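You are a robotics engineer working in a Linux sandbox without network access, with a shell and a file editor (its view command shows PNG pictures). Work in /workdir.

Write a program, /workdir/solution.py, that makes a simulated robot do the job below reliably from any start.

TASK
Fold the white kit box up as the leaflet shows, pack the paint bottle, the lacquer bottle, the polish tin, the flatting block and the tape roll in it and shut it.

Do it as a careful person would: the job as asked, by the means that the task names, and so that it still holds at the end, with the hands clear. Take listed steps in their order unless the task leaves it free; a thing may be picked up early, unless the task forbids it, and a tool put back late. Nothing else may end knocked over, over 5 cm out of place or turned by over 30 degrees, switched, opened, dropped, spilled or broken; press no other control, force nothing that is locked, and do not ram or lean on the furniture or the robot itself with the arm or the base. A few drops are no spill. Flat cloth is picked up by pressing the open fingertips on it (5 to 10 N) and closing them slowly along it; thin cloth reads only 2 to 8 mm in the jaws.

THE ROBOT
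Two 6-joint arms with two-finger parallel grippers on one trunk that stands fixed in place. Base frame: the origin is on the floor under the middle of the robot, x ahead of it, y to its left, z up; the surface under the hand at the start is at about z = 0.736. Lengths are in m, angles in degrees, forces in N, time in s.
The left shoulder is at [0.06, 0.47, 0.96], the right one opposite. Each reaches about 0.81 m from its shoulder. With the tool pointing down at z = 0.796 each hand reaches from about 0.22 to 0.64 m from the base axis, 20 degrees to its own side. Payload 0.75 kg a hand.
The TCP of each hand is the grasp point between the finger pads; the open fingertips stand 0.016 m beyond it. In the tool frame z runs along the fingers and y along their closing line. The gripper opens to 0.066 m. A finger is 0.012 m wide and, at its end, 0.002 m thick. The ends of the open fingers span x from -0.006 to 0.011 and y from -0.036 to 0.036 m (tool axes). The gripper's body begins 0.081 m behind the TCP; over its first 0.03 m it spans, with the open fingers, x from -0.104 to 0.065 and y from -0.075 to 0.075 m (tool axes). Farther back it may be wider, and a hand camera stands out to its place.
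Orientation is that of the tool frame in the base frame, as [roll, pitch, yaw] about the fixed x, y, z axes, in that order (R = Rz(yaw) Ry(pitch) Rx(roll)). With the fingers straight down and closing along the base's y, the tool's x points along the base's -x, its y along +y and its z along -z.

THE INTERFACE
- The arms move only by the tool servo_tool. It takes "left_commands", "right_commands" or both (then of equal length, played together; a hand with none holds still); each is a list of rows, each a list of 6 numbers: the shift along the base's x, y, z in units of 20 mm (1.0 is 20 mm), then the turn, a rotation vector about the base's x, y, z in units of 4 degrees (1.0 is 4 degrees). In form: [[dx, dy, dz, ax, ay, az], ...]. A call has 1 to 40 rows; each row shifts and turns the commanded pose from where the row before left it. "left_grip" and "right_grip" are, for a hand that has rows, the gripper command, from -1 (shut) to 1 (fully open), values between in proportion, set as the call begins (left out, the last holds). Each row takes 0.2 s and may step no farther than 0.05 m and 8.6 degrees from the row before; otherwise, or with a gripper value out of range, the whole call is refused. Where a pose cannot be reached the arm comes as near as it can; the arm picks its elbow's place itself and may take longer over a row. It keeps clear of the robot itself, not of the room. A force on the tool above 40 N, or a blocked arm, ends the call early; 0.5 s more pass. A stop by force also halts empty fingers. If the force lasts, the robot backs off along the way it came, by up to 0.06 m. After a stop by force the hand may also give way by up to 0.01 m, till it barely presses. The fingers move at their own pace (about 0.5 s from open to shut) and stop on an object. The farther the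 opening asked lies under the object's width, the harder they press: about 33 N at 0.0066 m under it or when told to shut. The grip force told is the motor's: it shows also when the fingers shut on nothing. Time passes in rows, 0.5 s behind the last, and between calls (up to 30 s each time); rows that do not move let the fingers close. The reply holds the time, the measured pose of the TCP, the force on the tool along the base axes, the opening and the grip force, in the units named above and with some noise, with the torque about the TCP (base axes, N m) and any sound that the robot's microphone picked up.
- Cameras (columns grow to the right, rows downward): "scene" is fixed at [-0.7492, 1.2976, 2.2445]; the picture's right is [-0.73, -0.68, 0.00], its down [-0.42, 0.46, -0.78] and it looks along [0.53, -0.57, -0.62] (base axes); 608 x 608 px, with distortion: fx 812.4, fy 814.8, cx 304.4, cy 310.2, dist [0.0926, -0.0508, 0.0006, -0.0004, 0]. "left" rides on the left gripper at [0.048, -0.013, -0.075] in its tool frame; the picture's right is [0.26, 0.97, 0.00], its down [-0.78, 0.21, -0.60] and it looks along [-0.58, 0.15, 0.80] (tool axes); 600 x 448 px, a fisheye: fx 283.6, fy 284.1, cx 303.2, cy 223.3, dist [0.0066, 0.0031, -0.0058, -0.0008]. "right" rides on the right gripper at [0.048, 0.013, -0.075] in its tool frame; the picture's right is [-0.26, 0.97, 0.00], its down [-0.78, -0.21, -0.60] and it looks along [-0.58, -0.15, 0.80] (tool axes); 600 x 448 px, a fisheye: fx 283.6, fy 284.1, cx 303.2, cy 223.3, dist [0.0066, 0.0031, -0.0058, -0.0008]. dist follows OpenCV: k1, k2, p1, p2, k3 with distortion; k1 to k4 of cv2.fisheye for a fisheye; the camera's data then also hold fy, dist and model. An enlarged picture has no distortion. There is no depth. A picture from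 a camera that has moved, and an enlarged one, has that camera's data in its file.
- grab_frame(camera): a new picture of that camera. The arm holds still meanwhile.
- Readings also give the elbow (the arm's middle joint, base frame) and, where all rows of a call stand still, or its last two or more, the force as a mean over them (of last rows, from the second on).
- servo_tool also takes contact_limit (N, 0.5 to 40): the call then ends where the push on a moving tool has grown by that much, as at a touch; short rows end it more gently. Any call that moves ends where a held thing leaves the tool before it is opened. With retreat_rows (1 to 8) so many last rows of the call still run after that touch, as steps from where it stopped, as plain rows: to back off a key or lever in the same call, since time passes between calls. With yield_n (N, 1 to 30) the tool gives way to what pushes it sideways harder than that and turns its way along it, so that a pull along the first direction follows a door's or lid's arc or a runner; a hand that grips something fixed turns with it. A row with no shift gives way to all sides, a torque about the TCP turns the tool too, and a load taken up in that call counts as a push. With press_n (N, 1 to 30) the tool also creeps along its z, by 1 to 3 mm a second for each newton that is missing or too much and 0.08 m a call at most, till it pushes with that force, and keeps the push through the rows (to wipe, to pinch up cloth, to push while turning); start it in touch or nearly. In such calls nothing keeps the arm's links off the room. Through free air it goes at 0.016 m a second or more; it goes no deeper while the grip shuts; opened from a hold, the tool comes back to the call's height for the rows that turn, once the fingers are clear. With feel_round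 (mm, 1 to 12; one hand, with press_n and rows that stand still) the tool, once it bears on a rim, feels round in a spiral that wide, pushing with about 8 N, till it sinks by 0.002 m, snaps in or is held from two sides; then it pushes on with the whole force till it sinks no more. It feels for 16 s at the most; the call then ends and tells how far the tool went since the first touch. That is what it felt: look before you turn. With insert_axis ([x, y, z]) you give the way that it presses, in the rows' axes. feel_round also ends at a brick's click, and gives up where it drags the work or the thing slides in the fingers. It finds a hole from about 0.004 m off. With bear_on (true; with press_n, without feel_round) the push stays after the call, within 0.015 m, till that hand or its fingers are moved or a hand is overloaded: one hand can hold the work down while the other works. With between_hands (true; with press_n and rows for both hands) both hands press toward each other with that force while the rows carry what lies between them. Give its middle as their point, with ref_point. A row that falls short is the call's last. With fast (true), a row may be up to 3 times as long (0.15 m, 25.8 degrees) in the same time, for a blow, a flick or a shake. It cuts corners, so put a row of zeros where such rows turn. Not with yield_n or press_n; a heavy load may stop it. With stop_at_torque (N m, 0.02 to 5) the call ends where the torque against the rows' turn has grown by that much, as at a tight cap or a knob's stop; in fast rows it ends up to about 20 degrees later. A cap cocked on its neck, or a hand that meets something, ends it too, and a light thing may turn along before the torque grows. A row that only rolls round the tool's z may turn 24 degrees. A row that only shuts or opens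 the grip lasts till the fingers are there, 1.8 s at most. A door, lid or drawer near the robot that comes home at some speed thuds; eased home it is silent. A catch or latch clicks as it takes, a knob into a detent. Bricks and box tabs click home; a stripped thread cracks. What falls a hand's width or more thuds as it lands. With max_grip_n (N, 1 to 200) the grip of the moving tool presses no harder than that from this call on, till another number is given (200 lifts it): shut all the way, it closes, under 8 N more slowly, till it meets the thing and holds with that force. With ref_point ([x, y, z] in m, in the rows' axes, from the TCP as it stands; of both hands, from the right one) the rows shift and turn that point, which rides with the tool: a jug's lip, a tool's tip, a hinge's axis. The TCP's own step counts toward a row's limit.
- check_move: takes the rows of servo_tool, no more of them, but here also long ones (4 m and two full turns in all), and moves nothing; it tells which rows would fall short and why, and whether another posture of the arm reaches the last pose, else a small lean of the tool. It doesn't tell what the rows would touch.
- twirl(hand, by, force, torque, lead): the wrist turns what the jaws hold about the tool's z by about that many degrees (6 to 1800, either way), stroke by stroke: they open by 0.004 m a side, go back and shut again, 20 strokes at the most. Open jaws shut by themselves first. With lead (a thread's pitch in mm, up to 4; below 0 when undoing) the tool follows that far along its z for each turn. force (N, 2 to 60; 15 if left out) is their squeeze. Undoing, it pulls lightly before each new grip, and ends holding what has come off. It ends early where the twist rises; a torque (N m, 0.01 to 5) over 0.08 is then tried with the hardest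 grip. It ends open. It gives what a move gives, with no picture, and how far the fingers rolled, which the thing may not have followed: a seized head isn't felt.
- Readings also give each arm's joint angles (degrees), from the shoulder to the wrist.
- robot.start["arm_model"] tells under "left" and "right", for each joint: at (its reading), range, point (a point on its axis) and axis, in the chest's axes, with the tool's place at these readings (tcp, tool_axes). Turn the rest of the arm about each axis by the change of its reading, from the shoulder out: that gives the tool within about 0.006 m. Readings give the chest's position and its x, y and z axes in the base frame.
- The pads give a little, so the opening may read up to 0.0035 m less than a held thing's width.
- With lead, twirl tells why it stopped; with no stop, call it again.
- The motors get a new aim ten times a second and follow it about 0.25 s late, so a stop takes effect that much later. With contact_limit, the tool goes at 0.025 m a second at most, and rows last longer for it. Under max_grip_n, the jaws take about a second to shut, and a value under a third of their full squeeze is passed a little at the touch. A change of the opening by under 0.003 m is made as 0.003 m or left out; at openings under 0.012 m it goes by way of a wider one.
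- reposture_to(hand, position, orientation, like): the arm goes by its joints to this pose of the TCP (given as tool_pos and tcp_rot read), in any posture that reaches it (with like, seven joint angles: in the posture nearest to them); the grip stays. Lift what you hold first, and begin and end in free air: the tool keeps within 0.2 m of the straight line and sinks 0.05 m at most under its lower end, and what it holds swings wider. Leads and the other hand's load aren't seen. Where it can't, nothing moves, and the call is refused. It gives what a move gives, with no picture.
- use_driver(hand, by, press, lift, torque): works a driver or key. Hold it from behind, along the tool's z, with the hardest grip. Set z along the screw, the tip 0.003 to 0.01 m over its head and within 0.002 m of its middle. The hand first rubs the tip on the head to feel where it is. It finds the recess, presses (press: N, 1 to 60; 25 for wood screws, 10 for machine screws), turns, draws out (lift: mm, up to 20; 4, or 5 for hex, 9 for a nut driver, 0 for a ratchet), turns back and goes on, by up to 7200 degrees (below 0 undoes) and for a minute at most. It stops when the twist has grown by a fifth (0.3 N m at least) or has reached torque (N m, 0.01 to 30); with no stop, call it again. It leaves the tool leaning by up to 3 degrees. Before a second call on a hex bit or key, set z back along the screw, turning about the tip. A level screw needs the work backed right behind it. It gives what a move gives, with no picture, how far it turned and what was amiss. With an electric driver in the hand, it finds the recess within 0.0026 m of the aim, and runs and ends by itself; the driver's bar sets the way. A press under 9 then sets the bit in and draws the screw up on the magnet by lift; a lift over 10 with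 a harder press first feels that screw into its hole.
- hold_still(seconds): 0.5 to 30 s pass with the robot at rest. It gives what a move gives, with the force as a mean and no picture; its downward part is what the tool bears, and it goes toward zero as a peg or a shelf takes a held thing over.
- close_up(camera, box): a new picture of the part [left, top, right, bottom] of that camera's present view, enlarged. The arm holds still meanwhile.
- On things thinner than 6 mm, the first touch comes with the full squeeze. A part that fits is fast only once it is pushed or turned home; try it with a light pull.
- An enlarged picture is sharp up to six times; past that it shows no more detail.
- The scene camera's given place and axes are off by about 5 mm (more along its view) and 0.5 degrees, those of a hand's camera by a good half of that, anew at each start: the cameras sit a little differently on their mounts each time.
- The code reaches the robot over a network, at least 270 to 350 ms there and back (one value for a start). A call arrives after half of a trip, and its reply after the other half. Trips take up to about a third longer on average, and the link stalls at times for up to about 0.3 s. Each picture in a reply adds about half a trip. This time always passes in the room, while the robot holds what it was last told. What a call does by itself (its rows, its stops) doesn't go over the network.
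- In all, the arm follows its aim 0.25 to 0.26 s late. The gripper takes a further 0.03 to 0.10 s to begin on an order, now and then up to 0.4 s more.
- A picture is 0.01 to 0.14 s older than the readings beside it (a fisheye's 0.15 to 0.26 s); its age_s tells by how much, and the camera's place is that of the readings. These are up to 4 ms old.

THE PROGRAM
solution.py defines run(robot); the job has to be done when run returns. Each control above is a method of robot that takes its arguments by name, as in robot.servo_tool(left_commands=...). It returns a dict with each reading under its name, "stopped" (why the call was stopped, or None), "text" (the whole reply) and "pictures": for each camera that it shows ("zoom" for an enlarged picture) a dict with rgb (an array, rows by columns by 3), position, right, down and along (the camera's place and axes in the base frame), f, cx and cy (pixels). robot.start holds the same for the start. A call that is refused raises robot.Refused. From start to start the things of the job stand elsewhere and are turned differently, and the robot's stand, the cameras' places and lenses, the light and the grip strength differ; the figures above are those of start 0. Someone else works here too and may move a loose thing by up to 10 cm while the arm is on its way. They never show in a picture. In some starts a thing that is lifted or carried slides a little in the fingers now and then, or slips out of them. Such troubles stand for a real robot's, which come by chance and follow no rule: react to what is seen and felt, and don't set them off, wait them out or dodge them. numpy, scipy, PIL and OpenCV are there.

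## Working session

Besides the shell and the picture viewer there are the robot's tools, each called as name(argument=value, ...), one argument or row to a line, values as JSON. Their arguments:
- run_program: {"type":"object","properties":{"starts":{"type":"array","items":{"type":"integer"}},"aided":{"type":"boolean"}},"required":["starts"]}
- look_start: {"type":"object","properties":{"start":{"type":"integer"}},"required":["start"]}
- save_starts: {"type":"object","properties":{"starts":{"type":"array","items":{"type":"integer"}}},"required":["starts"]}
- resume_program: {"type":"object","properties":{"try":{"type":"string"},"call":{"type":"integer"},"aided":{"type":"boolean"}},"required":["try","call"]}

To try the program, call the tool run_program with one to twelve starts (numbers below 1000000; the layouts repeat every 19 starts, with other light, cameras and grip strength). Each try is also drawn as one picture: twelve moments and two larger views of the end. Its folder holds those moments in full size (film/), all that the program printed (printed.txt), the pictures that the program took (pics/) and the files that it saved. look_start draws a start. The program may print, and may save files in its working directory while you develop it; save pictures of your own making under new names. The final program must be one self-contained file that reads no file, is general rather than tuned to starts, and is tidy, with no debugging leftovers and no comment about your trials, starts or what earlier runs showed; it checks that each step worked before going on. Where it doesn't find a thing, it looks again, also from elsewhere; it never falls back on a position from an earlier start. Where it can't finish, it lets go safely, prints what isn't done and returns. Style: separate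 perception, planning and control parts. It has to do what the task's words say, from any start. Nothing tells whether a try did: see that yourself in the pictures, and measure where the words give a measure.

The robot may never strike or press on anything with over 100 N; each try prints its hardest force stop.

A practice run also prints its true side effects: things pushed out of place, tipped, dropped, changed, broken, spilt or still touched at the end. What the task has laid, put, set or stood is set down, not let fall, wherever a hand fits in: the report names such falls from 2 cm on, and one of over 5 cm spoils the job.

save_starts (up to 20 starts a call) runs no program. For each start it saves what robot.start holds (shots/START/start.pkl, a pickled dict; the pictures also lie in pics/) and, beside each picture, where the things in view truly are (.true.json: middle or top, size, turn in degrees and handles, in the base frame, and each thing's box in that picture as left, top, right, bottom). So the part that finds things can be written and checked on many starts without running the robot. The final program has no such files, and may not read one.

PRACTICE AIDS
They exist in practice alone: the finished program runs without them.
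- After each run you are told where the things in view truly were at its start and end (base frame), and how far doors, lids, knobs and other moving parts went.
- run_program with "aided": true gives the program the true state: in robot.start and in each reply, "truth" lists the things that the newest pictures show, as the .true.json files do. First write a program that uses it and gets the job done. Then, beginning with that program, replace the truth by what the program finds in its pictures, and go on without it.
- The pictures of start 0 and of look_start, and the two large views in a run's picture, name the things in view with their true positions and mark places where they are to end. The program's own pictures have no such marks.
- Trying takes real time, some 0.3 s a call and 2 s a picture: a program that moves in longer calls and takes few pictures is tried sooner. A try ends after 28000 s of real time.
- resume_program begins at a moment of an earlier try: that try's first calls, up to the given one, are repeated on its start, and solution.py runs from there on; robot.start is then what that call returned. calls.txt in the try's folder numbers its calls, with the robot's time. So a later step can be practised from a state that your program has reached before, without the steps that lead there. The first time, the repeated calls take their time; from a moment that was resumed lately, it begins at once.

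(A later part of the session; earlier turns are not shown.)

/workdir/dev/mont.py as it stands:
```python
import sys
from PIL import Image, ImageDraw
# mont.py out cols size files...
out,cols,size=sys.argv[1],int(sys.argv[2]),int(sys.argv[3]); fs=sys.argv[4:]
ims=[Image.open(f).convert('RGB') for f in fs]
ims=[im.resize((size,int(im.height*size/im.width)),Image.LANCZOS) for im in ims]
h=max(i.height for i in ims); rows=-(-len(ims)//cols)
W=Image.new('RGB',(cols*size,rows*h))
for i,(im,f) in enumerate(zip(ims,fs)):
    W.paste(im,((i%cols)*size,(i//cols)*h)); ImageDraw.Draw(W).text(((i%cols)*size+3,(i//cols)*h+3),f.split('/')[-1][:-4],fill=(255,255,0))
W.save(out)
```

```bash
cd /workdir && cat src/a_base.py src/b1_box.py src/b2_see.py src/c_control.py
```

```text
import cv2
import numpy as np
from scipy.spatial.transform import Rotation

# ============================================================== geometry helpers
# Lengths are in millimetres; poses are 4 x 4 matrices.

X, Y, Z = np.eye(3)
HANDS = ("left", "right")


def unit(v):
    v = np.asarray(v, float)
    return v / np.linalg.norm(v, axis=-1, keepdims=True)


def from_rotvec(v):
    return cv2.Rodrigues(np.asarray(v, float))[0]


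def to_rotvec(m):
    return Rotation.from_matrix(m).as_rotvec()


def turn(axis, degrees):
    return from_rotvec(unit(axis) * np.radians(degrees))


def pose(point=(0, 0, 0), axes=np.eye(3)):
    t = np.eye(4)
    t[:3, :3], t[:3, 3] = axes, point
    return t


def inverse(t):
    return pose(-t[:3, :3].T @ t[:3, 3], t[:3, :3].T)


def apply(t, points):
    return np.asarray(points, float) @ t[:3, :3].T + t[:3, 3]


def about(point, axis, degrees):
    r = turn(axis, degrees)
    return pose(point - r @ point, r)


def gap(a, b):
    """Shift (mm) and rotation vector (rad) that lead from pose a to pose b."""
    return b[:3, 3] - a[:3, 3], to_rotvec(b[:3, :3] @ a[:3, :3].T)


def blend(a, b, share):
    shift, spin = gap(a, b)
    return pose(a[:3, 3] + shift * share, from_rotvec(spin * share) @ a[:3, :3])


def wrap(degrees, period=360.0):
    return (degrees + period / 2) % period - period / 2


# ============================================================== arm model

SHOULDER = {"left": np.array([60.0, 470.0, 960.0]), "right": np.array([60.0, -470.0, 960.0])}
READ_SIGN = {"left": np.array([-1, 1, 1, -1, 1, -1]), "right": np.ones(6)}
JOINT_LOW = np.radians([-175, -104, 2, -175, -105, -175])
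JOINT_HIGH = np.radians([175, 70, 178, 175, 126, 175])
UPPER_ARM = np.array([59.55, 0.0, 300.0])
FOREARM, WRIST_TO_TCP = 300.0, 199.74
TIP = pose((3.0, 0.0, 16.0))  # the point between the fingertips, in the tool frame


def chain(hand, q):
    """The tip's pose, and a point on and the direction of each joint's axis."""
    r1 = from_rotvec(Z * q[0])
    elbow = SHOULDER[hand] + r1 @ from_rotvec(Y * q[1]) @ UPPER_ARM
    r3 = r1 @ from_rotvec(Y * (q[1] + q[2] - np.pi / 2))
    wrist = elbow + r3[:, 0] * FOREARM
    r4 = r3 @ from_rotvec(X * q[3])
    r5 = r4 @ from_rotvec(Y * q[4])
    r = r5 @ from_rotvec(X * q[5]) @ turn(Y, 90)
    points = np.array([SHOULDER[hand], SHOULDER[hand], elbow, wrist, wrist, wrist])
    axes = np.array([Z, r1[:, 1], r1[:, 1], r3[:, 0], r4[:, 1], r5[:, 0]])
    return pose(wrist + r[:, 2] * WRIST_TO_TCP, r) @ TIP, points, axes


def forward(hand, q):
    return chain(hand, q)[0]


def wrist_of(tip):
    return apply(tip, -TIP[:3, 3] - Z * WRIST_TO_TCP)


def joints_for(hand, tip):
    """Joint angles for a tip pose (elbow up, wrist bent down); stretched if it is too far."""
    w = wrist_of(tip) - SHOULDER[hand]
    heading, reach, span = np.arctan2(w[1], w[0]), np.hypot(w[0], w[1]), np.linalg.norm(w)
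    upper = np.linalg.norm(UPPER_ARM)
    rise = np.arctan2(w[2], reach) + np.arccos(min(1.0, (upper**2 + span**2 - FOREARM**2) / (2 * upper * span)))
    shoulder = np.pi / 2 - rise - np.arctan2(UPPER_ARM[0], UPPER_ARM[2])
    pitch = np.arctan2(upper * np.sin(rise) - w[2], reach - upper * np.cos(rise))
    m = (from_rotvec(Z * heading) @ from_rotvec(Y * pitch)).T @ tip[:3, :3] @ turn(Y, -90)
    return np.array([heading, shoulder, pitch - shoulder + np.pi / 2, np.arctan2(m[1, 0], -m[2, 0]),
                     np.arccos(np.clip(m[0, 0], -1, 1)), np.arctan2(m[0, 1], m[0, 2])])


def gravity_torque(hand, q):
    """The torque of the arm's own weight about each joint, in N m."""
    tip, points, axes = chain(hand, q)
    _, shoulder, elbow, wrist = points[:4]
    links = ((0.93, shoulder + 0.7 * (elbow - shoulder), 2), (0.9, elbow + 0.65 * (wrist - elbow), 3),
             (0.7, wrist + tip[:3, :3] @ (-20, 0, 100), 6))
    return sum(np.cross(axes, middle - points)[:, 2] * -0.00981 * mass * (np.arange(6) < joints)
               for mass, middle, joints in links)


def sag(hand, q):
    return np.radians([0, 0.12, 0.15, 0.85, 0.65, 0]) * gravity_torque(hand, q)


def aim(along, under):
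    """Tool axes with the fingers along one direction and the camera's side toward another."""
    z = unit(along)
    x = unit(under - z * np.dot(under, z))
    return np.stack([x, np.cross(z, x), z], axis=1)


# ============================================================== box model
# Box frame: x across the base, y from the front wall toward the lid, z up from the card's middle plane.
# A panel is given as it lies in the flat blank; "+" and "-" name the panels at positive and negative x.

CARD = 3.0


def mirrored(half):
    return half + [(-x, y) for x, y in reversed(half)]


def make_panels():
    """name: (parent, a point on the crease, the crease's axis, outline)."""
    panels = {
        "base": (None, None, None, mirrored([(96.5, -86.5), (96.5, 86.5)])),
        "front": ("base", (0, -86.5), -X, mirrored([(98, -137.7), (98, -86.5)])),
        "rim": ("front", (0, -137.7), -X, mirrored([(93.7, -144.5), (94, -137.7)])),
        "inner": ("rim", (0, -144.5), -X, mirrored([(36, -194.5), (37.5, -197.5), (69.5, -197.5), (71, -194.5),
                                                    (90.5, -194.5), (93.7, -144.5)])),
        "back": ("base", (0, 86.5), X, mirrored([(96.5, 86.5), (96.5, 137.4)])),
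        "lid": ("back", (0, 137.4), X, mirrored([(92, 137.4), (92, 300.4)])),
        "flap": ("lid", (0, 300.4), X, mirrored([(86.7, 300.4), (75.5, 342)])),
    }
    for s, sign in ((1, "+"), (-1, "-")):
        outlines = {
            "side": ("base", (96.5, 0), -s * Y, [(96.5, -83.5), (147.3, -83.5), (147.3, 83.5), (96.5, 83.5)]),
            "front ear": ("side" + sign, (0, -83), -X,
                          [(99.8, -144.3), (135.5, -144.3), (145.3, -124.5), (145.3, -83), (99.8, -83)]),
            "back ear": ("side" + sign, (0, 83), X,
                         [(99.8, 83), (145.5, 83), (145.5, 121), (135.5, 140.3), (99.8, 140.3)]),
            "wing": ("lid", (92, 0), -s * Y, [(92, 143.3), (100, 144), (108, 149), (117, 159), (126, 173),
                                              (134.5, 190), (134.5, 277), (92, 293)]),
        }
        for name, (parent, point, axis, outline) in outlines.items():
            panels[name + sign] = (parent, (s * point[0], point[1]), axis, [(s * x, y) for x, y in outline][::s])
    return {n: (parent, None if p is None else np.r_[p, 0.0], axis, np.array(outline, float))
            for n, (parent, p, axis, outline) in panels.items()}


PANELS = make_panels()


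def panel_poses(place, folds):
    """For each panel, the transform from the flat blank to the base frame."""
    poses = {}
    for name, (parent, point, axis, _) in PANELS.items():
        poses[name] = place if parent is None else poses[parent] @ about(point, axis, folds.get(name, 0.0))
    return poses


def inside(outline, points):
    """Which of the points lie within the polygon."""
    a, b = outline, np.roll(outline, -1, axis=0)
    x, y = points[:, :1], points[:, 1:2]
    crossing = a[:, 0] + (y - a[:, 1]) * (b[:, 0] - a[:, 0]) / (b[:, 1] - a[:, 1] + 1e-9)
    return (((a[:, 1] > y) != (b[:, 1] > y)) & (x < crossing)).sum(axis=1) % 2 == 1


def make_edges(spacing=3.0):
    """For each panel, points along its cut edges and the outward normals there."""
    edges = {}
    for name, (_, _, _, outline) in PANELS.items():
        points, normals = [], []
        for a, b in zip(outline, np.roll(outline, -1, axis=0)):
            count = int(np.linalg.norm(b - a) / spacing)
            for share in (np.arange(count) + 0.5) / count if count > 1 else []:
                points.append(np.r_[a + (b - a) * share, 0])
                normals.append(np.cross(unit(np.r_[b - a, 0]), Z))
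        points, normals = np.array(points), np.array(normals)
        free = ~np.any([inside(p[3], points + normals * 0.8) for p in PANELS.values()], axis=0)
        edges[name] = points[free], normals[free]
    slots = np.array([(s * x, y, 0) for s in (1, -1) for x in np.arange(38, 70, spacing) for y in (-83.3, -79.0)])
    edges["base"] = slots, np.outer(np.where(slots[:, 1] < -81, 1, -1), Y)
    return edges


EDGES = make_edges()


# ============================================================== perception

class View:
    """A picture and the model of the camera that took it."""

    def __init__(self, picture):
        self.rgb = np.asarray(picture["rgb"], np.float32)
        u, _, vt = np.linalg.svd(np.stack([picture[k] for k in ("right", "down", "along")], axis=1))
        self.place = pose(np.array(picture["position"]) * 1000, u @ vt)
        self.focal = np.array([picture["f"], picture.get("fy", picture["f"])])
        self.middle = np.array([picture["cx"], picture["cy"]])
        self.model = picture.get("model")
        self.dist = np.array(picture.get("dist", np.zeros(5)), float)

    def project(self, points, place=None):
        p = apply(inverse(self.place if place is None else place), points)
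        k = self.dist
        if self.model == "fisheye":
            r = np.linalg.norm(p[..., :2], axis=-1, keepdims=True) + 1e-9
            t = np.arctan2(r, p[..., 2:])
            t2 = np.minimum(t * t, 1.7)
            flat = p[..., :2] / r * t * (1 + t2 * (k[0] + t2 * (k[1] + t2 * (k[2] + t2 * k[3]))))
        else:
            flat = p[..., :2] / np.maximum(p[..., 2:], 1e-3)
            x, y = flat[..., 0], flat[..., 1]
            r2 = np.minimum(x * x + y * y, 1.0)
            skew = np.stack([2 * k[2] * x * y + k[3] * (r2 + 2 * x * x), k[2] * (r2 + 2 * y * y) + 2 * k[3] * x * y], -1)
            flat = flat * (1 + r2 * (k[0] + r2 * (k[1] + r2 * k[4])))[..., None] + skew
        return flat * self.focal + self.middle

    def rays(self, pixels):
        """Unit directions of these pixels in the base frame."""
        matrix = np.array([[self.focal[0], 0, self.middle[0]], [0, self.focal[1], self.middle[1]], [0, 0, 1]])
        undistort = cv2.fisheye.undistortPoints if self.model == "fisheye" else cv2.undistortPoints
        flat = undistort(np.asarray(pixels, float).reshape(-1, 1, 2), matrix, self.dist)[:, 0]
        return unit(np.c_[flat, np.ones(len(flat))]) @ self.place[:3, :3].T

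    def shows(self, pixels, margin=2):
        rows, columns = self.rgb.shape[:2]
        ok = np.all((pixels > margin) & (pixels < (columns - 1 - margin, rows - 1 - margin)), axis=-1)
        if self.model == "fisheye":
            ok &= np.linalg.norm(pixels - self.middle, axis=-1) < 300 - margin
        return ok

    def sample(self, pixels, image=None):
        grid = np.asarray(pixels, np.float32)
        return cv2.remap(self.rgb if image is None else image, grid[..., 0], grid[..., 1], cv2.INTER_LINEAR)


# ============================================================== control

FULL_OPEN = 66.0
GIVE = np.radians([0.3, 0.48, 0.25, 0, 0, 0])  # a joint's lag for each N m of its motor
STIFFNESS = np.array([130, 265, 227, 100, 150, 50])  # N m a radian, against what the tip touches
LAG_RISING = np.radians([0.1, 0.95, 0.38, 0.1, 0.1, 0.1])  # how far a joint trails its aim
LAG_FALLING = np.radians([0.1, 1.5, 0.42, 0.1, 0.1, 0.1])


class Arm:
    """What is known of one arm: readings, the last command, and how both differ from the truth."""

    def __init__(self, name, reply):
        self.name = name
        self.read(reply)
        self.command = forward(name, self.q - sag(name, self.q))
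        self.lead = np.zeros(6)
        self.planned = self.q.copy()
        self.correction = lambda q: np.eye(4)
        self.goal = self.reading.copy()
        self.push = np.zeros(3)
        self.loaded = False

    def read(self, reply):
        get = lambda key: np.array(reply[f"{self.name}_{key}"], float)
        axes = Rotation.from_euler("xyz", get("tcp_rot"), degrees=True).as_matrix()
        self.reading = pose(get("tool_pos") * 1000, axes) @ TIP
        self.q = joints_for(self.name, self.reading)
        self.force = get("mean force" if f"{self.name}_mean force" in reply else "ft_force")
        self.width = float(get("width")) * 1000

    @property
    def tip(self):
        return self.reading @ self.correction(self.q)

    def solve(self, tip):
        """The joint readings at which the tip truly has this pose."""
        q = joints_for(self.name, tip)
        for _ in range(2):
            q = joints_for(self.name, tip @ inverse(self.correction(q)))
        return q

    def learn_drift(self):
        """In free air, the motors' torque tells where their aim really lies."""
        _, points, axes = chain(self.name, self.q)
        lag = -GIVE * (np.cross(axes, points[4] - points) @ self.force) / 1000
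        self.lead[1:3] = lag[1:3]
        self.command = blend(self.command, forward(self.name, self.q + self.lead - sag(self.name, self.q)), 0.3)
        self.planned = self.q.copy()

    def command_for(self, tip, push):
        """The pose to command so that the tip, held back by friction, arrives here and pushes with this force."""
        q = self.solve(tip)
        _, points, axes = chain(self.name, q)
        q = q + np.cross(axes, tip[:3, 3] - points) @ push / 1000 / STIFFNESS
        step = q - self.planned
        share = np.clip(np.abs(step) / np.radians(0.1), 0, 1)
        self.lead += share * (np.where(step > 0, LAG_RISING, -LAG_FALLING) - self.lead)
        self.planned = q
        margin = np.radians(0.5)
        return forward(self.name, np.clip(q + self.lead - sag(self.name, q), JOINT_LOW + margin, JOINT_HIGH - margin))


class Stopped(Exception):
    """A move was cut short by the robot."""


class Mover:
    """Turns tip poses into servo rows."""

    def __init__(self, robot):
        self.robot = robot
        self.arms = {h: Arm(h, robot.start) for h in HANDS}
        self.heard = []

    def move(self, ways=None, grips=None, speed=120.0, rest=1, **options):
        """Lead each hand through its tip poses, in step with the other one."""
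        ways = {h: w if isinstance(w, list) else [w] for h, w in (ways or {}).items()}
        grips = grips or {}
        hands = [h for h in HANDS if h in ways or h in grips]
        rows = []
        for k in range(max(map(len, ways.values()), default=0)):
            stops = {h: w[k] if isinstance(w[k], tuple) else (w[k], np.zeros(3)) for h, w in ways.items() if k < len(w)}
            legs = {h: (self.arms[h].goal, stop[0]) for h, stop in stops.items()}
            gaps = [gap(*leg) for leg in legs.values()]
            count = int(max(max(np.linalg.norm(s) / (speed * 0.2), np.degrees(np.linalg.norm(r)) / 6.5)
                            for s, r in gaps)) + 1
            for i in range(1, count + 1):
                pushes = {h: self.arms[h].push + (stop[1] - self.arms[h].push) * i / count for h, stop in stops.items()}
                rows += self.rows_to({h: self.arms[h].command_for(blend(*leg, i / count), pushes[h])
                                      for h, leg in legs.items()})
            for h, stop in stops.items():
                self.arms[h].goal, self.arms[h].push = stop
        rows += [{}] * rest
        for h, width in grips.items():
            options[f"{h}_grip"] = float(np.clip(2 * width / FULL_OPEN - 1, -1, 1))
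        for k in range(0, len(rows), 40):
            commands = {f"{h}_commands": [row.get(h, [0.0] * 6) for row in rows[k:k + 40]] for h in hands}
            reply = self.robot.servo_tool(**commands, **options)
            self.take(reply)
            if reply["stopped"]:
                for h in HANDS:
                    self.restart(h)
                raise Stopped(reply["stopped"])
        for h in ways:
            if not self.arms[h].loaded:
                self.arms[h].learn_drift()

    def rows_to(self, commands):
        to_tcp = inverse(TIP)
        gaps = {h: gap(self.arms[h].command @ to_tcp, c @ to_tcp) for h, c in commands.items()}
        count = int(max(max(np.linalg.norm(s) / 49, np.degrees(np.linalg.norm(r)) / 8.5) for s, r in gaps.values())) + 1
        for h, c in commands.items():
            self.arms[h].command = c
        return [{h: (np.r_[s / 20, np.degrees(r) / 4] / count).tolist() for h, (s, r) in gaps.items()}] * count

    def take(self, reply):
        for arm in self.arms.values():
            arm.read(reply)

    def restart(self, hand):
        """After a stop, the robot takes its commands from where it stands."""
        arm = self.arms[hand]
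        arm.command, arm.goal, arm.planned = arm.reading.copy(), arm.tip, arm.q.copy()
        arm.push = np.zeros(3)

    def settle(self, hand, tolerance=1.5, tries=3):
        arm = self.arms[hand]
        for _ in range(tries):
            if np.linalg.norm(gap(arm.tip, arm.goal)[0]) < tolerance:
                break
            self.move({hand: arm.goal})

    def swing(self, hand, tip):
        """Tip poses that lead to this one with all joints turning evenly."""
        a, b = joints_for(hand, self.arms[hand].goal), joints_for(hand, tip)
        count = int(np.degrees(np.abs(b - a).max()) / 25) + 1
        return [forward(hand, a + (b - a) * k / count) for k in range(1, count)] + [tip]
```

```bash
cd /workdir && cat exp/head6.py exp/lib.py exp/e11.py exp/e13.py dev/build.sh dev/show.sh dev/spy.py
```

```text
from spy import CAL6
import pickle,os,glob
np.set_printoptions(precision=1,suppress=True,linewidth=200)
L,R='left','right'
sin=lambda a: np.sin(np.radians(a)); cos=lambda a: np.cos(np.radians(a))
KEEP=('command','lead','planned','goal','push','loaded')
class Ex:
    def __init__(s,robot):
        s.d=d=Spy(robot); s.m=m=Mover(d); s.folds={}; s.states=[]; s.n0=0
        s.scene=pickle.load(open('/workdir/shots/6/start.pkl','rb'))['pictures']['scene']
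        for h in HANDS:
            o=np.radians(CAL6[h][0]); o[5]*=2
            m.arms[h].correction=lambda q,h=h,o=o: inverse(forward(h,q))@forward(h,q+o)
            m.arms[h].goal=m.arms[h].tip
        if RESUME:
            st=[x for x in pickle.load(open(glob.glob('/workdir/runs/%03d_*/states.pkl'%RESUME[0])[0],'rb')) if x['n']<=RESUME[1]][-1]
            for h in HANDS:
                for k in KEEP: setattr(m.arms[h],k,st[h][k])
                m.arms[h].width=st[h]['width']
            s.folds=st['folds']; s.n0=RESUME[1]; s.B=st['B']
        else: s.setbox()
    def setbox(s):
        if DRY: return
        b=s.d.truth['white kit box']; yaw=b['yaw']
        s.B=pose(np.r_[np.array(b['centre'][:2])*1e3,741.8],turn(Z,yaw))
    def W(s,p,R,off=(0,0,0)): return s.B@pose(p,R)@pose(-np.array(off))
    def go(s,tag,ways=None,grips=None,**k):
        o=''
        if DRY: s.m.tag=tag; s.m.e=s
        try: s.m.move(ways,grips,**k)
        except Stopped: o='STOP'
        for h in sorted(set(ways or {})|set(grips or {})):
            a=s.m.arms[h]; o+=' %s %s e%s F%s w%.0f'%(h[0],apply(inverse(s.B),a.tip[:3,3]).round().astype(int),(s.B[:3,:3].T@gap(a.goal,a.tip)[0]).round().astype(int),a.force.round().astype(int),a.width)
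        s.d.say(s.d.n+s.n0,tag,' '.join(o.split()),'|',s.d.angles())
        s.states.append(dict(n=s.d.n+s.n0,B=s.B,folds=dict(s.folds),**{h:{k:pickle.loads(pickle.dumps(getattr(s.m.arms[h],k))) for k in KEEP+('width',)} for h in HANDS}))
        if 'STOP' in o: s.zoom([0,0,0],200); raise SystemExit
    def now(s,n): return 99 if DRY else s.d.truth['white kit box '+n]['now']
    def zoom(s,p,half=130):
        s.d.zoom(apply(s.B,p),half,s.scene)
        if DRY: DRY(s,p)
    def grab(s,h): s.d.grab_frame(camera=h)
    def above(s,h,z):
        g=s.m.arms[h].goal.copy(); g[2,3]=s.B[2,3]+z; return g
    def over(s,h,T,z=75,w=None,tag='over'):
        s.m.arms[h].loaded=False
        U=T.copy(); U[2,3]=s.B[2,3]+z; a=s.above(h,z); g=s.m.arms[h].goal; s.m.arms[h].goal=a; way=s.m.swing(h,U); s.m.arms[h].goal=g
        if w is None: s.go(tag,{h:[a]+way+[T]})
        else: s.m.move({h:a}); s.go(tag,{h:way+[T]},{h:w})
    def hold(s,h,p,Rm,F=20,z=75):
        H=lambda z: s.W(np.array(p)+Z*z,Rm)
        s.over(h,H(8),z,0); s.m.arms[h].loaded=True
        s.go('press',{h:[H(3),(H(3),-Z*F)]},speed=40)
DRY=None; RESUME=None
def run(robot):
    if DRY: Ex.B=pose((390,-50,741.8))
    e=Ex(robot)
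    try: main(e)
    except SystemExit: pass
    finally: e.d.save(); pickle.dump(e.states,open('states.pkl','wb'))
def lift(e,h,name,hinge,out,r,lean,fr=8,top=45,w=60,roll=6,over=145,hold=14,od=9,skip=False):
    """hinge: point on the crease; out: direction to the free edge; lean: tilt of the fingers along the crease"""
    W=e.W; A=e.m.arms[h]; hinge=np.array(hinge,float); lean=np.array(lean,float)
    RR=turn(np.cross(Z,out),roll)@aim(lean-Z,-lean); s=np.sign(RR[:,1]@out)
    P=lambda d,z: W(hinge+out*d+Z*z,RR,(6,s*w/2,0)); F=lambda d,z: e.B[:3,:3]@(out*d+Z*z)
    for k in range(4):
        if skip: break
        e.setbox()
        e.over(h,P(r+11,6),75 if k==0 else 40,w); A.loaded=True
        e.go('in',{h:[P(r+7,-1.5),(P(r+7,-1.5),-Z*3),(P(r,-1.5),F(-fr,-5))]},speed=30)
        def arc(a):
            f=fr; t=min(3,0.2*a)
            return P(r*cos(a)-od*min(1,a/15)**0.5,r*sin(a)-1.5),F(-f*cos(a)-t*sin(a),-f*sin(a)+t*cos(a)+2)
        e.go('arc',{h:[arc(a) for a in (4,8,16,24,32,45,60) if a<=top]},speed=30)
        e.go('off',{h:P(r+12,r*0.6)})
        if e.now(name)>8: break
    else: raise RuntimeError(name)
    e.setbox()
    q=r-12; hinge-=unit(lean)*35
    e.go('fold',{h:[P(r+8,4),P(q,6)]+[(P(q*cos(a),q*sin(a)),F(-3*sin(a),3*cos(a))) for a in (30,60,90,110,over)]},speed=60)
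    e.d.hold_still(seconds=hold); e.zoom(hinge,150)
    e.go('free',{h:[P(0,q),P(q*0.7,q),P(q*0.7,75)]},speed=60)
    A.loaded=False
def park(e,h,u=0):
    s=1 if h==L else -1
    e.over(h,e.W([u,s*150,100],aim([0.1,-s*0.3,-1],s*Y)),100,tag='park')
def ear(e,h,s,t,top=150,hold=12):
    A=e.m.arms; w=38; r=44 if t<0 else 42
    def P(a,z=None,w=w):
        n=np.array([-s*cos(a),-t*sin(a),0])
        if z is None: z=np.interp(a,[0,60,110,150],[12,13,16,10])
        near=s<0 and t<0
        first=np.array([0.03*(s<0),-t*(np.interp(a,[0,90],[0.15,0.4]) if near else 0.55),0])
        share=np.clip((a-60)/50 if s<0 else (a-100)/40,0,1)
        RE=aim(first*(1-share)+n*0.5*share-Z,turn(Z,s*t*np.interp(a,[105,150],[0,48]))@(t*Y))
        return e.W(np.array([s*(98-r*sin(a)),t*(83+r*cos(a)),z])-n*(1.5+6*abs(RE[:,0]@n)),RE,(0,s*t*w/2,0))
    e.setbox(); e.over(h,P(-40),75,w); A[h].loaded=True
    e.go('ear65',{h:[P(a) for a in (0,20,40,65)]},speed=60)
    e.go('ear110',{h:[P(a) for a in (90,110)]},speed=60)
    e.go('ear',{h:[P(a) for a in (125,138,top)]},speed=60)
    e.d.hold_still(seconds=hold); e.zoom([0,t*60,0],150)
    e.go('free',{h:[P(130),P(110),P(90),e.B@pose(Y*t*22)@inverse(e.B)@P(90),e.B@pose(Y*t*40)@inverse(e.B)@P(90,75)]})
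    e.folds[('front','back')[t>0]+' ear'+'+-'[s<0]]=88
def front(e):
    h=R; A=e.m.arms[h]; W=e.W; w=50
    RR=aim([0,0.1,-1],-X); P=lambda v,z: W([0,v,z],RR,(0,-w/2,0)); F=lambda v,z: e.B[:3,:3]@[0,v,z]
    e.setbox(); e.over(h,P(-205,6),75,w); A.loaded=True
    e.go('in',{h:[P(-201,-1.5),(P(-201,-1.5),-Z*3),(P(-194.5,-1.5),F(8,-5))]},speed=30)
    e.go('arc',{h:[(P(-141-53.5*cos(a)+7*min(1,a/15)**.5,53.5*sin(a)*1.2-1.5),F(8*cos(a),-8*sin(a)+min(3,.2*a)+2)) for a in (4,8,16,24,32,45)]},speed=30)
    e.go('off',{h:P(-208,30)}); e.zoom([0,-110,0],130)
def roll(e):
    h=R; A=e.m.arms[h]; W=e.W; e.setbox()
    def chainp(f,g,d=37): return np.array([0,-86.5-51.2*cos(f)-6.8*cos(f+g/2)-d*cos(f+g)-2*sin(f+g),51.2*sin(f)+6.8*sin(f+g/2)+d*sin(f+g)-2*cos(f+g)])
    B=lambda p,lean,w=0: W(p,aim([0,lean,-1],-X),(0,w/2+1,0))
    e.go('shut',{h:B([0,-210,25],0.5)},{h:0})
    e.go('under',{h:[B([0,-203,4],0.5),B([0,-185,6],0.5)]},speed=60)
    for f in (15,30,45,60,75,90): e.go('f%d'%f,{h:B(chainp(f,f),0.5 if f<70 else 0.3)},speed=60)
    e.zoom([0,-80,20],120)
    e.go('open',{h:B(chainp(90,90),0.1,56)},{h:56},speed=40)
    for g in (105,120,135): e.go('g%d'%g,{h:B(chainp(90,g,38)+Y*(g-90)/10,0.05,56)},speed=40)
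    e.zoom([0,-80,20],120)
    for w in (44,32,22,14,0): e.go('w%d'%w,{h:W([0,-89+max(w,11)/2,20],aim([0,0.02,-1],-X))},{h:w},speed=30,rest=4)
    e.zoom([0,-80,20],120)
    e.go('open',None,{h:36},rest=4); e.go('up',{h:e.above(h,90)}); e.zoom([0,-80,20],120)
def main(e):
    W=e.W; A=e.m.arms
    e.zoom([0,-20,0],170)
    RL=aim([0.2,-0.6,-1],Y); RR=aim([0,0.6,-1],-Y)
    e.hold(R,[0,-125,0],RR,8); e.hold(L,[-40,-5,0],RL,8)
    e.B=pose((416,-52,741.8))
    e.go('drag',{L:(W([-40,-5,3],RL),-Z*8),R:(W([0,-125,3],RR),-Z*8)},speed=40); e.setbox()
    e.go('press',{L:(A[L].tip,-Z*20),R:W([0,-150,30],RR)})
    park(e,R,120)
    lift(e,R,'right side',[96.5,-20,0],X,51,Y*0.6,roll=2); e.folds['side+']=83
    park(e,R,100); park(e,R,-120); e.setbox(); e.hold(L,[35,-5,0],aim([0.15,-0.7,-1],Y-X),z=55)
    lift(e,R,'left side',[-96.5,-20,0],-X,51,Y*0.2); e.folds['side-']=83
    park(e,R,-100); e.setbox(); e.hold(L,[0,68,0],aim([0.1,-0.65,-1],Y),z=55)
    for s in (-1,1): ear(e,R,s,-1)
    park(e,R); park(e,L); e.setbox(); e.hold(R,[0,-68,0],aim([0.05,0.65,-1],-Y))
    for s in (-1,1): ear(e,L,s,1)
    park(e,L); park(e,R); e.setbox(); e.hold(L,[0,64,0],aim([0.1,-0.6,-1],Y))
    e.zoom([0,-110,0],130)
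    front(e); roll(e)
RESUME=(32,47)
def main(e):
    W=e.W; A=e.m.arms
    e.zoom([0,-60,0],150)
    for s in (-1,1): ear(e,R,s,-1)
    park(e,R); park(e,L); e.setbox(); e.hold(R,[0,-68,0],aim([0.05,0.65,-1],-Y))
    for s in (-1,1): ear(e,L,s,1)
    park(e,L); park(e,R); e.setbox(); e.hold(L,[0,64,0],aim([0.1,-0.6,-1],Y))
    e.zoom([0,-110,0],130)
    front(e); roll(e)
#!/bin/bash
# build.sh experiment.py : parts + head6 + lib + experiment -> solution.py ; also dev/core.py
cd /workdir; cat src/[a-y]*.py > dev/core.py
(cat dev/core.py; echo; echo "import sys; sys.path.insert(0,'/workdir/dev')"; echo "from spy import Spy"; cat exp/head6.py exp/lib.py $1) > solution.py
python3 -m py_compile solution.py
#!/bin/bash
# show.sh [cols size] : log and pictures of the newest run
R=$(ls -d /workdir/runs/* | tail -1); cut -c1-220 $R/log.txt
python3 /workdir/dev/mont.py /tmp/m.png ${1:-3} ${2:-500} $(ls $R/pics/*.png | grep -v /000_)
import pickle, numpy as np, time
class Spy:
    """wraps the robot: logs every call"""
    def __init__(s,robot):
        s._r=robot; s.start=robot.start; s.Refused=robot.Refused; s.log=[]; s.truth={}; s.last=robot.start; s.f=open('log.txt','w'); s.n=0; s.t0=time.time()
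        s._note('start',{},robot.start)
    def say(s,*a): print(*a,file=s.f,flush=True)
    def _note(s,name,kw,r):
        if 'left_tool_pos' in r: s.last=r
        s.fresh=[t['name'] for t in r.get('truth',[])]
        for t in r.get('truth',[]): s.truth[t['name']]=t
        s.log.append(dict(call=name,kw=kw,reply={k:v for k,v in r.items() if k!='pictures'},last={k:v for k,v in s.last.items() if k not in('pictures','truth','text')},pics=r.get('pictures')))
        extra=[l for l in r['text'].split('\n') if not l.startswith(('left_','right_','left j','right j','chest','time','stops so far'))]
        if name in('servo_tool','hold_still') and (extra or r['stopped']): s.say('   #',s.n,r['stopped'],extra)
    def __getattr__(s,name):
        def call(**kw):
            r=getattr(s._r,name)(**kw); s.n+=1; s._note(name,kw,r); return r
        return call
    def save(s): pickle.dump(s.log,open('log.pkl','wb'))
    def angles(s):
        if 'white kit box' not in s.truth: return ''
        b=s.truth['white kit box']
        return ' '.join('%s=%.1f'%(''.join(w[0] for w in n[14:].split()) if n[14:]!='lid' else 'lid',s.truth[n]['now']) for n in sorted(s.fresh) if 'now' in s.truth[n] and abs(s.truth[n]['now'])>=0.25)+' box %s %d %d'%(np.round(np.array(b['centre'])*1000).astype(int).tolist(),b['yaw'],b['tilt'])
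    def zoom(s,p,half,c):
        q=np.array(p)/1e3-c['position']; z=q@c['along']
        x=q@c['right']/z*c['f']+c['cx']; y=q@c['down']/z*c['f']+c['cy']; h=min(300,half/1e3/z*c['f'])
        x=np.clip(x,h,607-h); y=np.clip(y,h,607-h)
        return s.close_up(camera='scene',box=[int(x-h),int(y-h),int(x+h),int(y+h)])
CAL6={'left':([-1.69,0.62,-0.44,3.85,-0.82,0.75],[5.77,-0.47,-7.55,-0.38,0.23,0.77]),'right':([1.07,0.2,-0.12,-2.92,-0.56,0.14],[-1.11,1.85,1.91,-0.31,0.07,0.04])}
```

```bash
cd /workdir && tail -32 runs/033_start6/log.txt | cut -c1-220; cat dev/dry.py dev/solid.py; ls runs/033_start6/pics
```

```text
79 over l [108 112 12] e[-1 0 0] F[-10 6 4] w38 | lfe=89.2 rbe=-1.1 rfe=90.2 rs=78.3 box [402, -34, 742] 1 0
80 ear65 l [ 45 109 12] e[ 2 3 -1] F[14 -8 -7] w38 | lbe=87.6 lfe=89.2 rbe=58.3 rfe=90.2 box [402, -34, 742] 1 0
81 ear110 l [38 74 16] e[0 1 0] F[-9 10 5] w38 | lbe=87.6 lfe=89.2 rbe=106.1 rfe=90.2 rs=79.6 box [402, -34, 742] 1 0
82 ear l [58 35 7] e[-1 -1 -1] F[-10 13 3] w38 | lfe=89.2 ls=79.5 rbe=148.3 rfe=90.2 rs=77.8 box [402, -34, 742] 1 0
85 free l [ 36 130 74] e[-1 0 -1] F[12 -9 -6] w38 | lfe=89.2 ls=79.5 rbe=88.6 rfe=90.2 rs=77.8 box [402, -34, 742] 1 0
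86 park l [ 1 151 100] e[1 1 0] F[11 -9 -4] w38 | lbe=87.6 lfe=89.2 ls=79.5 rfe=90.2 rs=77.8 box [402, -34, 742] 1 0
87 park r [ 2 -150 102] e[2 0 2] F[11 8 -5] w0 | lbe=87.6 lfe=89.2 rbe=88.6 rfe=90.2 box [400, -38, 742] 1 0
89 over l [ 1 64 7] e[ 1 0 -1] F[-7 8 6] w0 | lbe=87.6 ls=79.5 rbe=88.6 rfe=90.2 rs=77.8 box [400, -38, 742] 1 0
90 press l [-1 64 3] e[-1 0 0] F[ 11 -11 20] w0 | lbe=87.6 ls=79.5 rbe=88.6 rfe=90.2 rs=77.8 box [400, -38, 742] 1 0
93 over r [ 0 -180 7] e[ 0 0 -1] F[3 3 4] w50 | lbe=87.6 lfe=89.2 ls=79.5 rbe=88.6 rfe=90.2 box [400, -38, 742] 1 0
94 in r [ -2 -169 2] e[-2 0 1] F[ -7 -14 11] w51 | lbe=87.6 lfe=89.2 ls=79.5 rbe=88.6 rfe=90.2 box [400, -38, 742] 1 0
95 arc r [ 2 -148 49] e[ 2 -1 2] F[-3 -9 -4] w51 | fw=5.1 iw=14.6 lbe=87.6 lfe=89.1 ls=79.5 rbe=88.6 rfe=90.1 wt=31.8 box [401, -36, 742] 1 0
96 off r [ -1 -182 34] e[-1 1 2] F[12 9 -5] w50 | iw=-0.6 lbe=87.6 lfe=89.1 ls=79.5 rbe=88.6 rs=77.8 wt=10.5 box [401, -36, 742] 1 0
98 shut r [ -3 -212 23] e[-3 -1 -1] F[2 2 5] w0 | iw=-0.6 lbe=87.6 ls=79.5 rbe=88.6 rs=77.8 wt=10.5 box [401, -36, 742] 1 0
99 under r [ -1 -194 3] e[-1 -9 -3] F[-12 -14 6] w0 | iw=-1.0 lbe=87.6 ls=79.5 rbe=88.6 rfe=90.1 rs=77.8 wt=9.1 box [401, -36, 742] 1 0
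100 f15 r [ 1 -183 31] e[ 1 -7 -1] F[-6 -9 -7] w0 | fw=0.6 iw=10.7 lbe=87.6 ls=79.5 rbe=88.6 rfe=90.1 rs=77.8 wt=29.3 box [401, -36, 742] 1 0
101 f30 r [ 1 -161 59] e[ 1 -4 -2] F[-3 -5 -8] w0 | fw=14.3 iw=13.6 lbe=87.6 lfe=89.1 ls=79.5 rbe=88.6 rfe=90.1 wt=40.3 box [401, -36, 742] 1 0
102 f45 r [ 3 -132 79] e[ 3 -4 0] F[-2 -3 -2] w0 | fw=33.7 iw=12.8 lbe=87.6 lfe=89.1 ls=79.5 rbe=88.6 rfe=90.1 wt=46.2 box [401, -36, 742] 2 0
103 f60 r [ 2 -98 83] e[ 2 -2 -1] F[-10 -10 3] w0 | fw=59.5 iw=9.6 lbe=87.6 lfe=89.1 ls=79.5 rbe=88.6 rfe=90.1 wt=47.0 box [401, -36, 742] 2 0
104 f75 r [ 2 -66 79] e[2 1 3] F[-10 -9 5] w0 | fw=80.6 iw=9.9 lbe=87.6 lfe=89.1 ls=79.5 rbe=88.6 rfe=90.1 wt=50.4 box [401, -36, 742] 2 0
105 f90 r [ 2 -47 63] e[ 2 -1 6] F[-11 -14 9] w0 | fw=92.2 iw=26.2 lbe=87.6 lfe=103.2 rbe=88.6 rfe=106.2 rs=80.8 wt=51.4 box [401, -36, 742] 2 0
107 open r [ 2 -73 59] e[2 1 3] F[ -9 -11 4] w56 | fw=32.6 iw=31.7 lbe=87.6 lfe=83.0 ls=83.1 rbe=88.6 rfe=81.5 wt=79.5 box [401, -36, 742] 2 0
108 g105 r [ 3 -71 53] e[3 1 7] F[-11 -12 9] w56 | fw=30.9 iw=30.4 lbe=87.6 lfe=85.3 ls=83.4 rbe=88.6 rfe=87.6 wt=88.4 box [401, -36, 742] 2 0
109 g120 r [ 3 -72 40] e[3 1 5] F[4 3 7] w56 | fw=21.0 iw=29.3 lbe=87.6 lfe=95.6 ls=84.2 rbe=88.6 rfe=95.4 wt=106.8 box [401, -36, 742] 2 0
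110 g135 r [ 2 -75 31] e[2 1 4] F[5 4 8] w56 | fw=9.0 iw=29.3 lbe=87.6 lfe=89.8 ls=83.1 rbe=88.6 rfe=90.3 wt=117.5 box [401, -36, 742] 2 0
112 w44 r [ 3 -69 22] e[ 3 -2 2] F[-12 -14 6] w44 | fw=20.9 iw=28.2 lbe=87.6 lfe=122.2 rbe=88.6 rfe=121.1 rs=77.8 wt=133.3 box [401, -36, 742] 2 0
113 w32 r [ 2 -71 22] e[2 2 2] F[13 13 -4] w32 | fw=18.8 iw=26.7 lbe=87.6 lfe=117.5 rbe=88.6 rfe=116.6 rs=76.2 wt=134.1 box [401, -36, 742] 2 0
114 w22 r [ 1 -75 23] e[1 3 3] F[12 13 -3] w22 | fw=17.0 iw=26.0 lbe=87.6 lfe=113.4 ls=76.4 rbe=88.6 rfe=112.7 wt=134.2 box [401, -36, 742] 2 0
115 w14 r [ 0 -80 23] e[0 2 3] F[12 13 -3] w14 | fw=17.2 iw=25.5 lbe=87.6 lfe=113.2 ls=76.1 rbe=88.6 rfe=112.6 wt=134.1 box [401, -36, 742] 2 0
116 w0 r [ 1 -83 23] e[1 1 3] F[ 7 8 -4] w0 | fw=22.1 iw=25.0 lbe=87.6 lfe=120.9 ls=75.6 rbe=88.6 rfe=120.1 wt=134.2 box [401, -36, 742] 2 0
118 open r [ 1 -82 23] e[1 1 3] F[ 7 7 -4] w36 | fw=11.5 iw=23.8 lbe=87.6 lfe=99.4 ls=75.5 rbe=88.6 rfe=99.1 wt=132.8 box [401, -36, 742] 2 0
119 up r [ 1 -84 88] e[ 1 0 -2] F[-1 -2 -7] w36 | fw=30.4 iw=14.5 lbe=87.6 lfe=89.3 ls=75.5 rbe=88.6 rfe=90.3 wt=79.9 box [401, -36, 742] 2 0
"""kinematic dry run of solution.py: reach and collision check; pictures at each zoom -> /tmp/d.png"""
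import sys,os,pickle,json,numpy as np
sys.path.insert(0,'/workdir/dev')
from solid import *
S=6
class Fake:
    class Refused(Exception): pass
    def __init__(s):
        s.start=pickle.load(open(f'/workdir/shots/{S}/start.pkl','rb'))
        s.start['truth']=json.load(open(f'/workdir/shots/{S}/pics/000_scene.true.json'))['things']
        s.r=dict(s.start); s.r['text']=''; s.r['stopped']=None
    def __getattr__(s,n): return lambda **k: s.r
os.makedirs('/tmp/dry',exist_ok=True); os.chdir('/tmp/dry')
g={}; exec(open('/workdir/solution.py').read(),g)
def move(self,ways=None,grips=None,**k):
    ways={h:[p[0] if isinstance(p,tuple) else p for p in (w if isinstance(w,list) else [w])] for h,w in (ways or {}).items()}
    for h,w in (grips or {}).items(): self.arms[h].width=w
    bad={}; e=getattr(self,'e',None)
    def note(k,v):
        bad[k]=min(bad.get(k,1e9),round(float(v)))
    for i in range(max(map(len,ways.values()),default=0)):
        n=int(max(np.linalg.norm(gap(self.arms[h].goal,w[i])[0]) for h,w in ways.items() if i<len(w))/25)+1
        for t in np.arange(1,n+1)/n:
            T={h:blend(a.goal,ways[h][i],t) if i<len(ways.get(h,[])) else a.goal for h,a in self.arms.items()}
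            so={h:arm_solids(h,T[h],self.arms[h].width) for h in HANDS}
            for h in ways:
                d=np.degrees(joints_for(h,T[h]))
                if d[1]>66: note(h[0]+' -q2',-d[1])
                if d[2]<15: note(h[0]+' q3',d[2])
                if d[4]<18: note(h[0]+' q5',d[4])
                if d[4]>120: note(h[0]+' -q5',-d[4])
                if abs(d[5])>168: note(h[0]+' -q6',-abs(d[5]))
                for a,p in so[h].items():
                    if a in('upper',): continue
                    v=dist(p,boxp((-200,170),(-700,700),(700,830)))
                    if v<15: note(h[0]+' '+a+'/slab',v)
                    if a[0]!='f' or a=='fore':
                        if p[:,2].min()<755: note(h[0]+' '+a+'/table',p[:,2].min()-740)
                        for b,q in (box_solids(e.B,e.folds).items() if e else ()):
                            v=dist(p,q)
                            if v<10: note(h[0]+' '+a+'/'+b,v)
            for a,p in so['left'].items():
                for b,q in so['right'].items():
                    v=dist(p,q)
                    if v<18: note('l %s/r %s'%(a,b),v)
        for h in ways:
            a=self.arms[h]; a.goal=T[h]; a.q=a.solve(T[h]); a.reading=forward(h,a.q); a.force=np.degrees(a.q)[[1,3,4,5]]
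    if bad: print('!!',getattr(self,'tag',''),bad)
pics=[]
def shot(e,p):
    so=[(q,(235,235,235)) for q in box_solids(e.B,e.folds).values()]
    for h,c in (('left',(60,150,60)),('right',(60,60,180))): so+=[(q,c) for q in arm_solids(h,e.m.arms[h].goal,e.m.arms[h].width).values()]
    pics.append(render(so,apply(e.B,p)+Z*40,[-1,0.15,-0.45],0.8,360))
g['Mover'].move=move; g['DRY']=shot if 'p' in sys.argv else (lambda e,p:0)
g['run'](Fake())
if 'v' in sys.argv: print('\n'.join(l.split('|')[0] for l in open('log.txt').read().split('\n')))
if pics:
    pics+=[pics[0]*0]*(-len(pics)%4); cv2.imwrite('/tmp/d.png',np.vstack([np.hstack(pics[i:i+4]) for i in range(0,len(pics),4)]))
"""convex model of gripper+arm, distance checks and a simple renderer (dev only)"""
import sys; sys.path.insert(0,'/workdir/dev')
from core import *
from scipy.spatial import ConvexHull
def boxp(x,y,z): return np.array([[a,b,c] for a in x for b in y for c in z],float)
def finger(s,w):
    p=np.vstack([boxp((-5.5,5.5),(0,2.3),(0,)),boxp((-26,22),(4,27),(-66,)),boxp((-26,22),(6,33),(-97,))])
    p[:,1]=s*(p[:,1]+w/2); return p
def gripper(h,w):
    cy=-13 if h=='left' else 13
    return {'f+':finger(1,w),'f-':finger(-1,w),
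     'rail':np.vstack([boxp((-24,18),(-75,75),(-90,-112)),boxp((-36,30),(-20,20),(-90,-112))]),
     'body':boxp((-40,15),(-22,22),(-110,-160)),
     'mount':np.vstack([boxp((-102,),(-24,24),(-100,)),boxp((-118,),(-24,24),(-124,)),boxp((-62,),(-24,24),(-120,)),boxp((-75,-40),(-24,24),(-152,))]),
     'cam':boxp((36,62),(cy-12,cy+12),(-86,-112)),
     'wrist':boxp((-28,24),(-26,26),(-160,-240))}
def rod(a,b,r):
    d=unit(b-a); e=unit(np.cross(d,Z+0.01)); f=np.cross(d,e)
    return np.array([p+r*(np.cos(t)*e+np.sin(t)*f) for p in (a,b) for t in np.arange(6)*np.pi/3])
def arm_solids(h,T,w):
    d={k:apply(T,p) for k,p in gripper(h,w).items()}
    _,pts,_=chain(h,joints_for(h,T)); d['fore']=rod(pts[2],pts[3],32); d['upper']=rod(pts[1],pts[2],30)
    return d
def box_solids(B,folds):
    P=panel_poses(B,folds)
    return {n:apply(P[n],np.vstack([np.c_[PANELS[n][3],np.full(len(PANELS[n][3]),z)] for z in (-1.5,1.5)])) for n in PANELS}
def dist(a,b,it=60):
    """Gilbert's distance between convex hulls (0 if overlapping)"""
    x=a.mean(0)-b.mean(0); best=-1e9
    for _ in range(it):
        n=np.linalg.norm(x)
        if n<0.05: return 0.
        s=a[np.argmin(a@x)]-b[np.argmax(b@x)]; best=max(best,s@x/n)
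        if n-best<0.3 or best>40: break
        d=s-x; x=x+d*np.clip(-x@d/(d@d),0,1)
    return max(best,0) if best>40 else n
def faces(p):
    H=ConvexHull(p); out={}
    for s,e in zip(H.simplices,H.equations): out.setdefault(tuple(np.round(e,3)),[]).append(s)
    return out
def render(solids,centre,d,scale=1.2,size=400):
    """orthographic z-buffer picture; solids = [(points, colour)]"""
    d=unit(d); r=unit(np.cross(d,Z)) if abs(d[2])<0.99 else -Y; dn=np.cross(d,r); M=np.stack([r,dn,d],1)
    img=np.full((size,size,3),(150,110,70),np.uint8); zb=np.full((size,size),1e9,np.float32); ids=np.zeros((size,size),np.int32); k=0
    yy,xx=np.mgrid[:size,:size]
    for p,col in solids:
        q=(p-centre)@M*scale; q[:,:2]+=size/2
        for e,tris in faces(q).items():
            if e[2]>-1e-2: continue
            m=np.zeros((size,size),np.uint8); k+=1
            for t in tris: cv2.fillConvexPoly(m,np.round(q[t,:2]*16).astype(np.int32),1,shift=4)
            zs=q[np.ravel(tris),2]
            z=np.clip(-(e[0]*xx+e[1]*yy+e[3])/e[2],zs.min(),zs.max()); m=(m>0)&(z<zb)
            zb[m]=z[m]; ids[m]=k; img[m]=np.clip(np.array(col)*(0.65+0.35*abs(np.dot(e[:3],unit([0.3,0.6,0.7])))),0,255)
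    return img
if __name__=='__main__':
    import pickle
    from spy import CAL6
    log=pickle.load(open('/workdir/runs/027_start6/log.pkl','rb')); out=[]
    for l in log:
        if l['call']=='close_up':
            v=View(l['pics']['zoom']); a=Arm('right',l['last']); o=np.radians(CAL6['right'][0]); T=forward('right',a.q+o)
            im=(v.rgb[...,::-1]/255)**0.5*255; im=im.astype(np.uint8).copy(); print(np.degrees(a.q))
            for p in gripper('right',a.width).values():
                cv2.polylines(im,[cv2.convexHull(v.project(apply(T,p)).astype(np.int32))],True,(0,0,255),1)
            out.append(im)
    cv2.imwrite('/tmp/m.png',np.hstack(out[:2]))
    print([j['range'] for j in log[0]['reply']['arm_model']['right']['joints']] if 'joints' in log[0]['reply']['arm_model']['right'] else log[0]['reply']['arm_model']['right'])
065_zoom.json
065_zoom.png
075_zoom.json
075_zoom.png
085_zoom.json
085_zoom.png
101_zoom.json
101_zoom.png
111_zoom.json
111_zoom.png
119_zoom.json
119_zoom.png
125_zoom.json
125_zoom.png
135_zoom.json
135_zoom.png
141_zoom.json
141_zoom.png
147_zoom.json
147_zoom.png
151_zoom.json
151_zoom.png
```

```bash
cd /workdir && R=runs/033_start6; python3 dev/mont.py /tmp/m.png 3 500 $(ls $R/pics/*.png | tail -6)
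```

```text
(no output)
```

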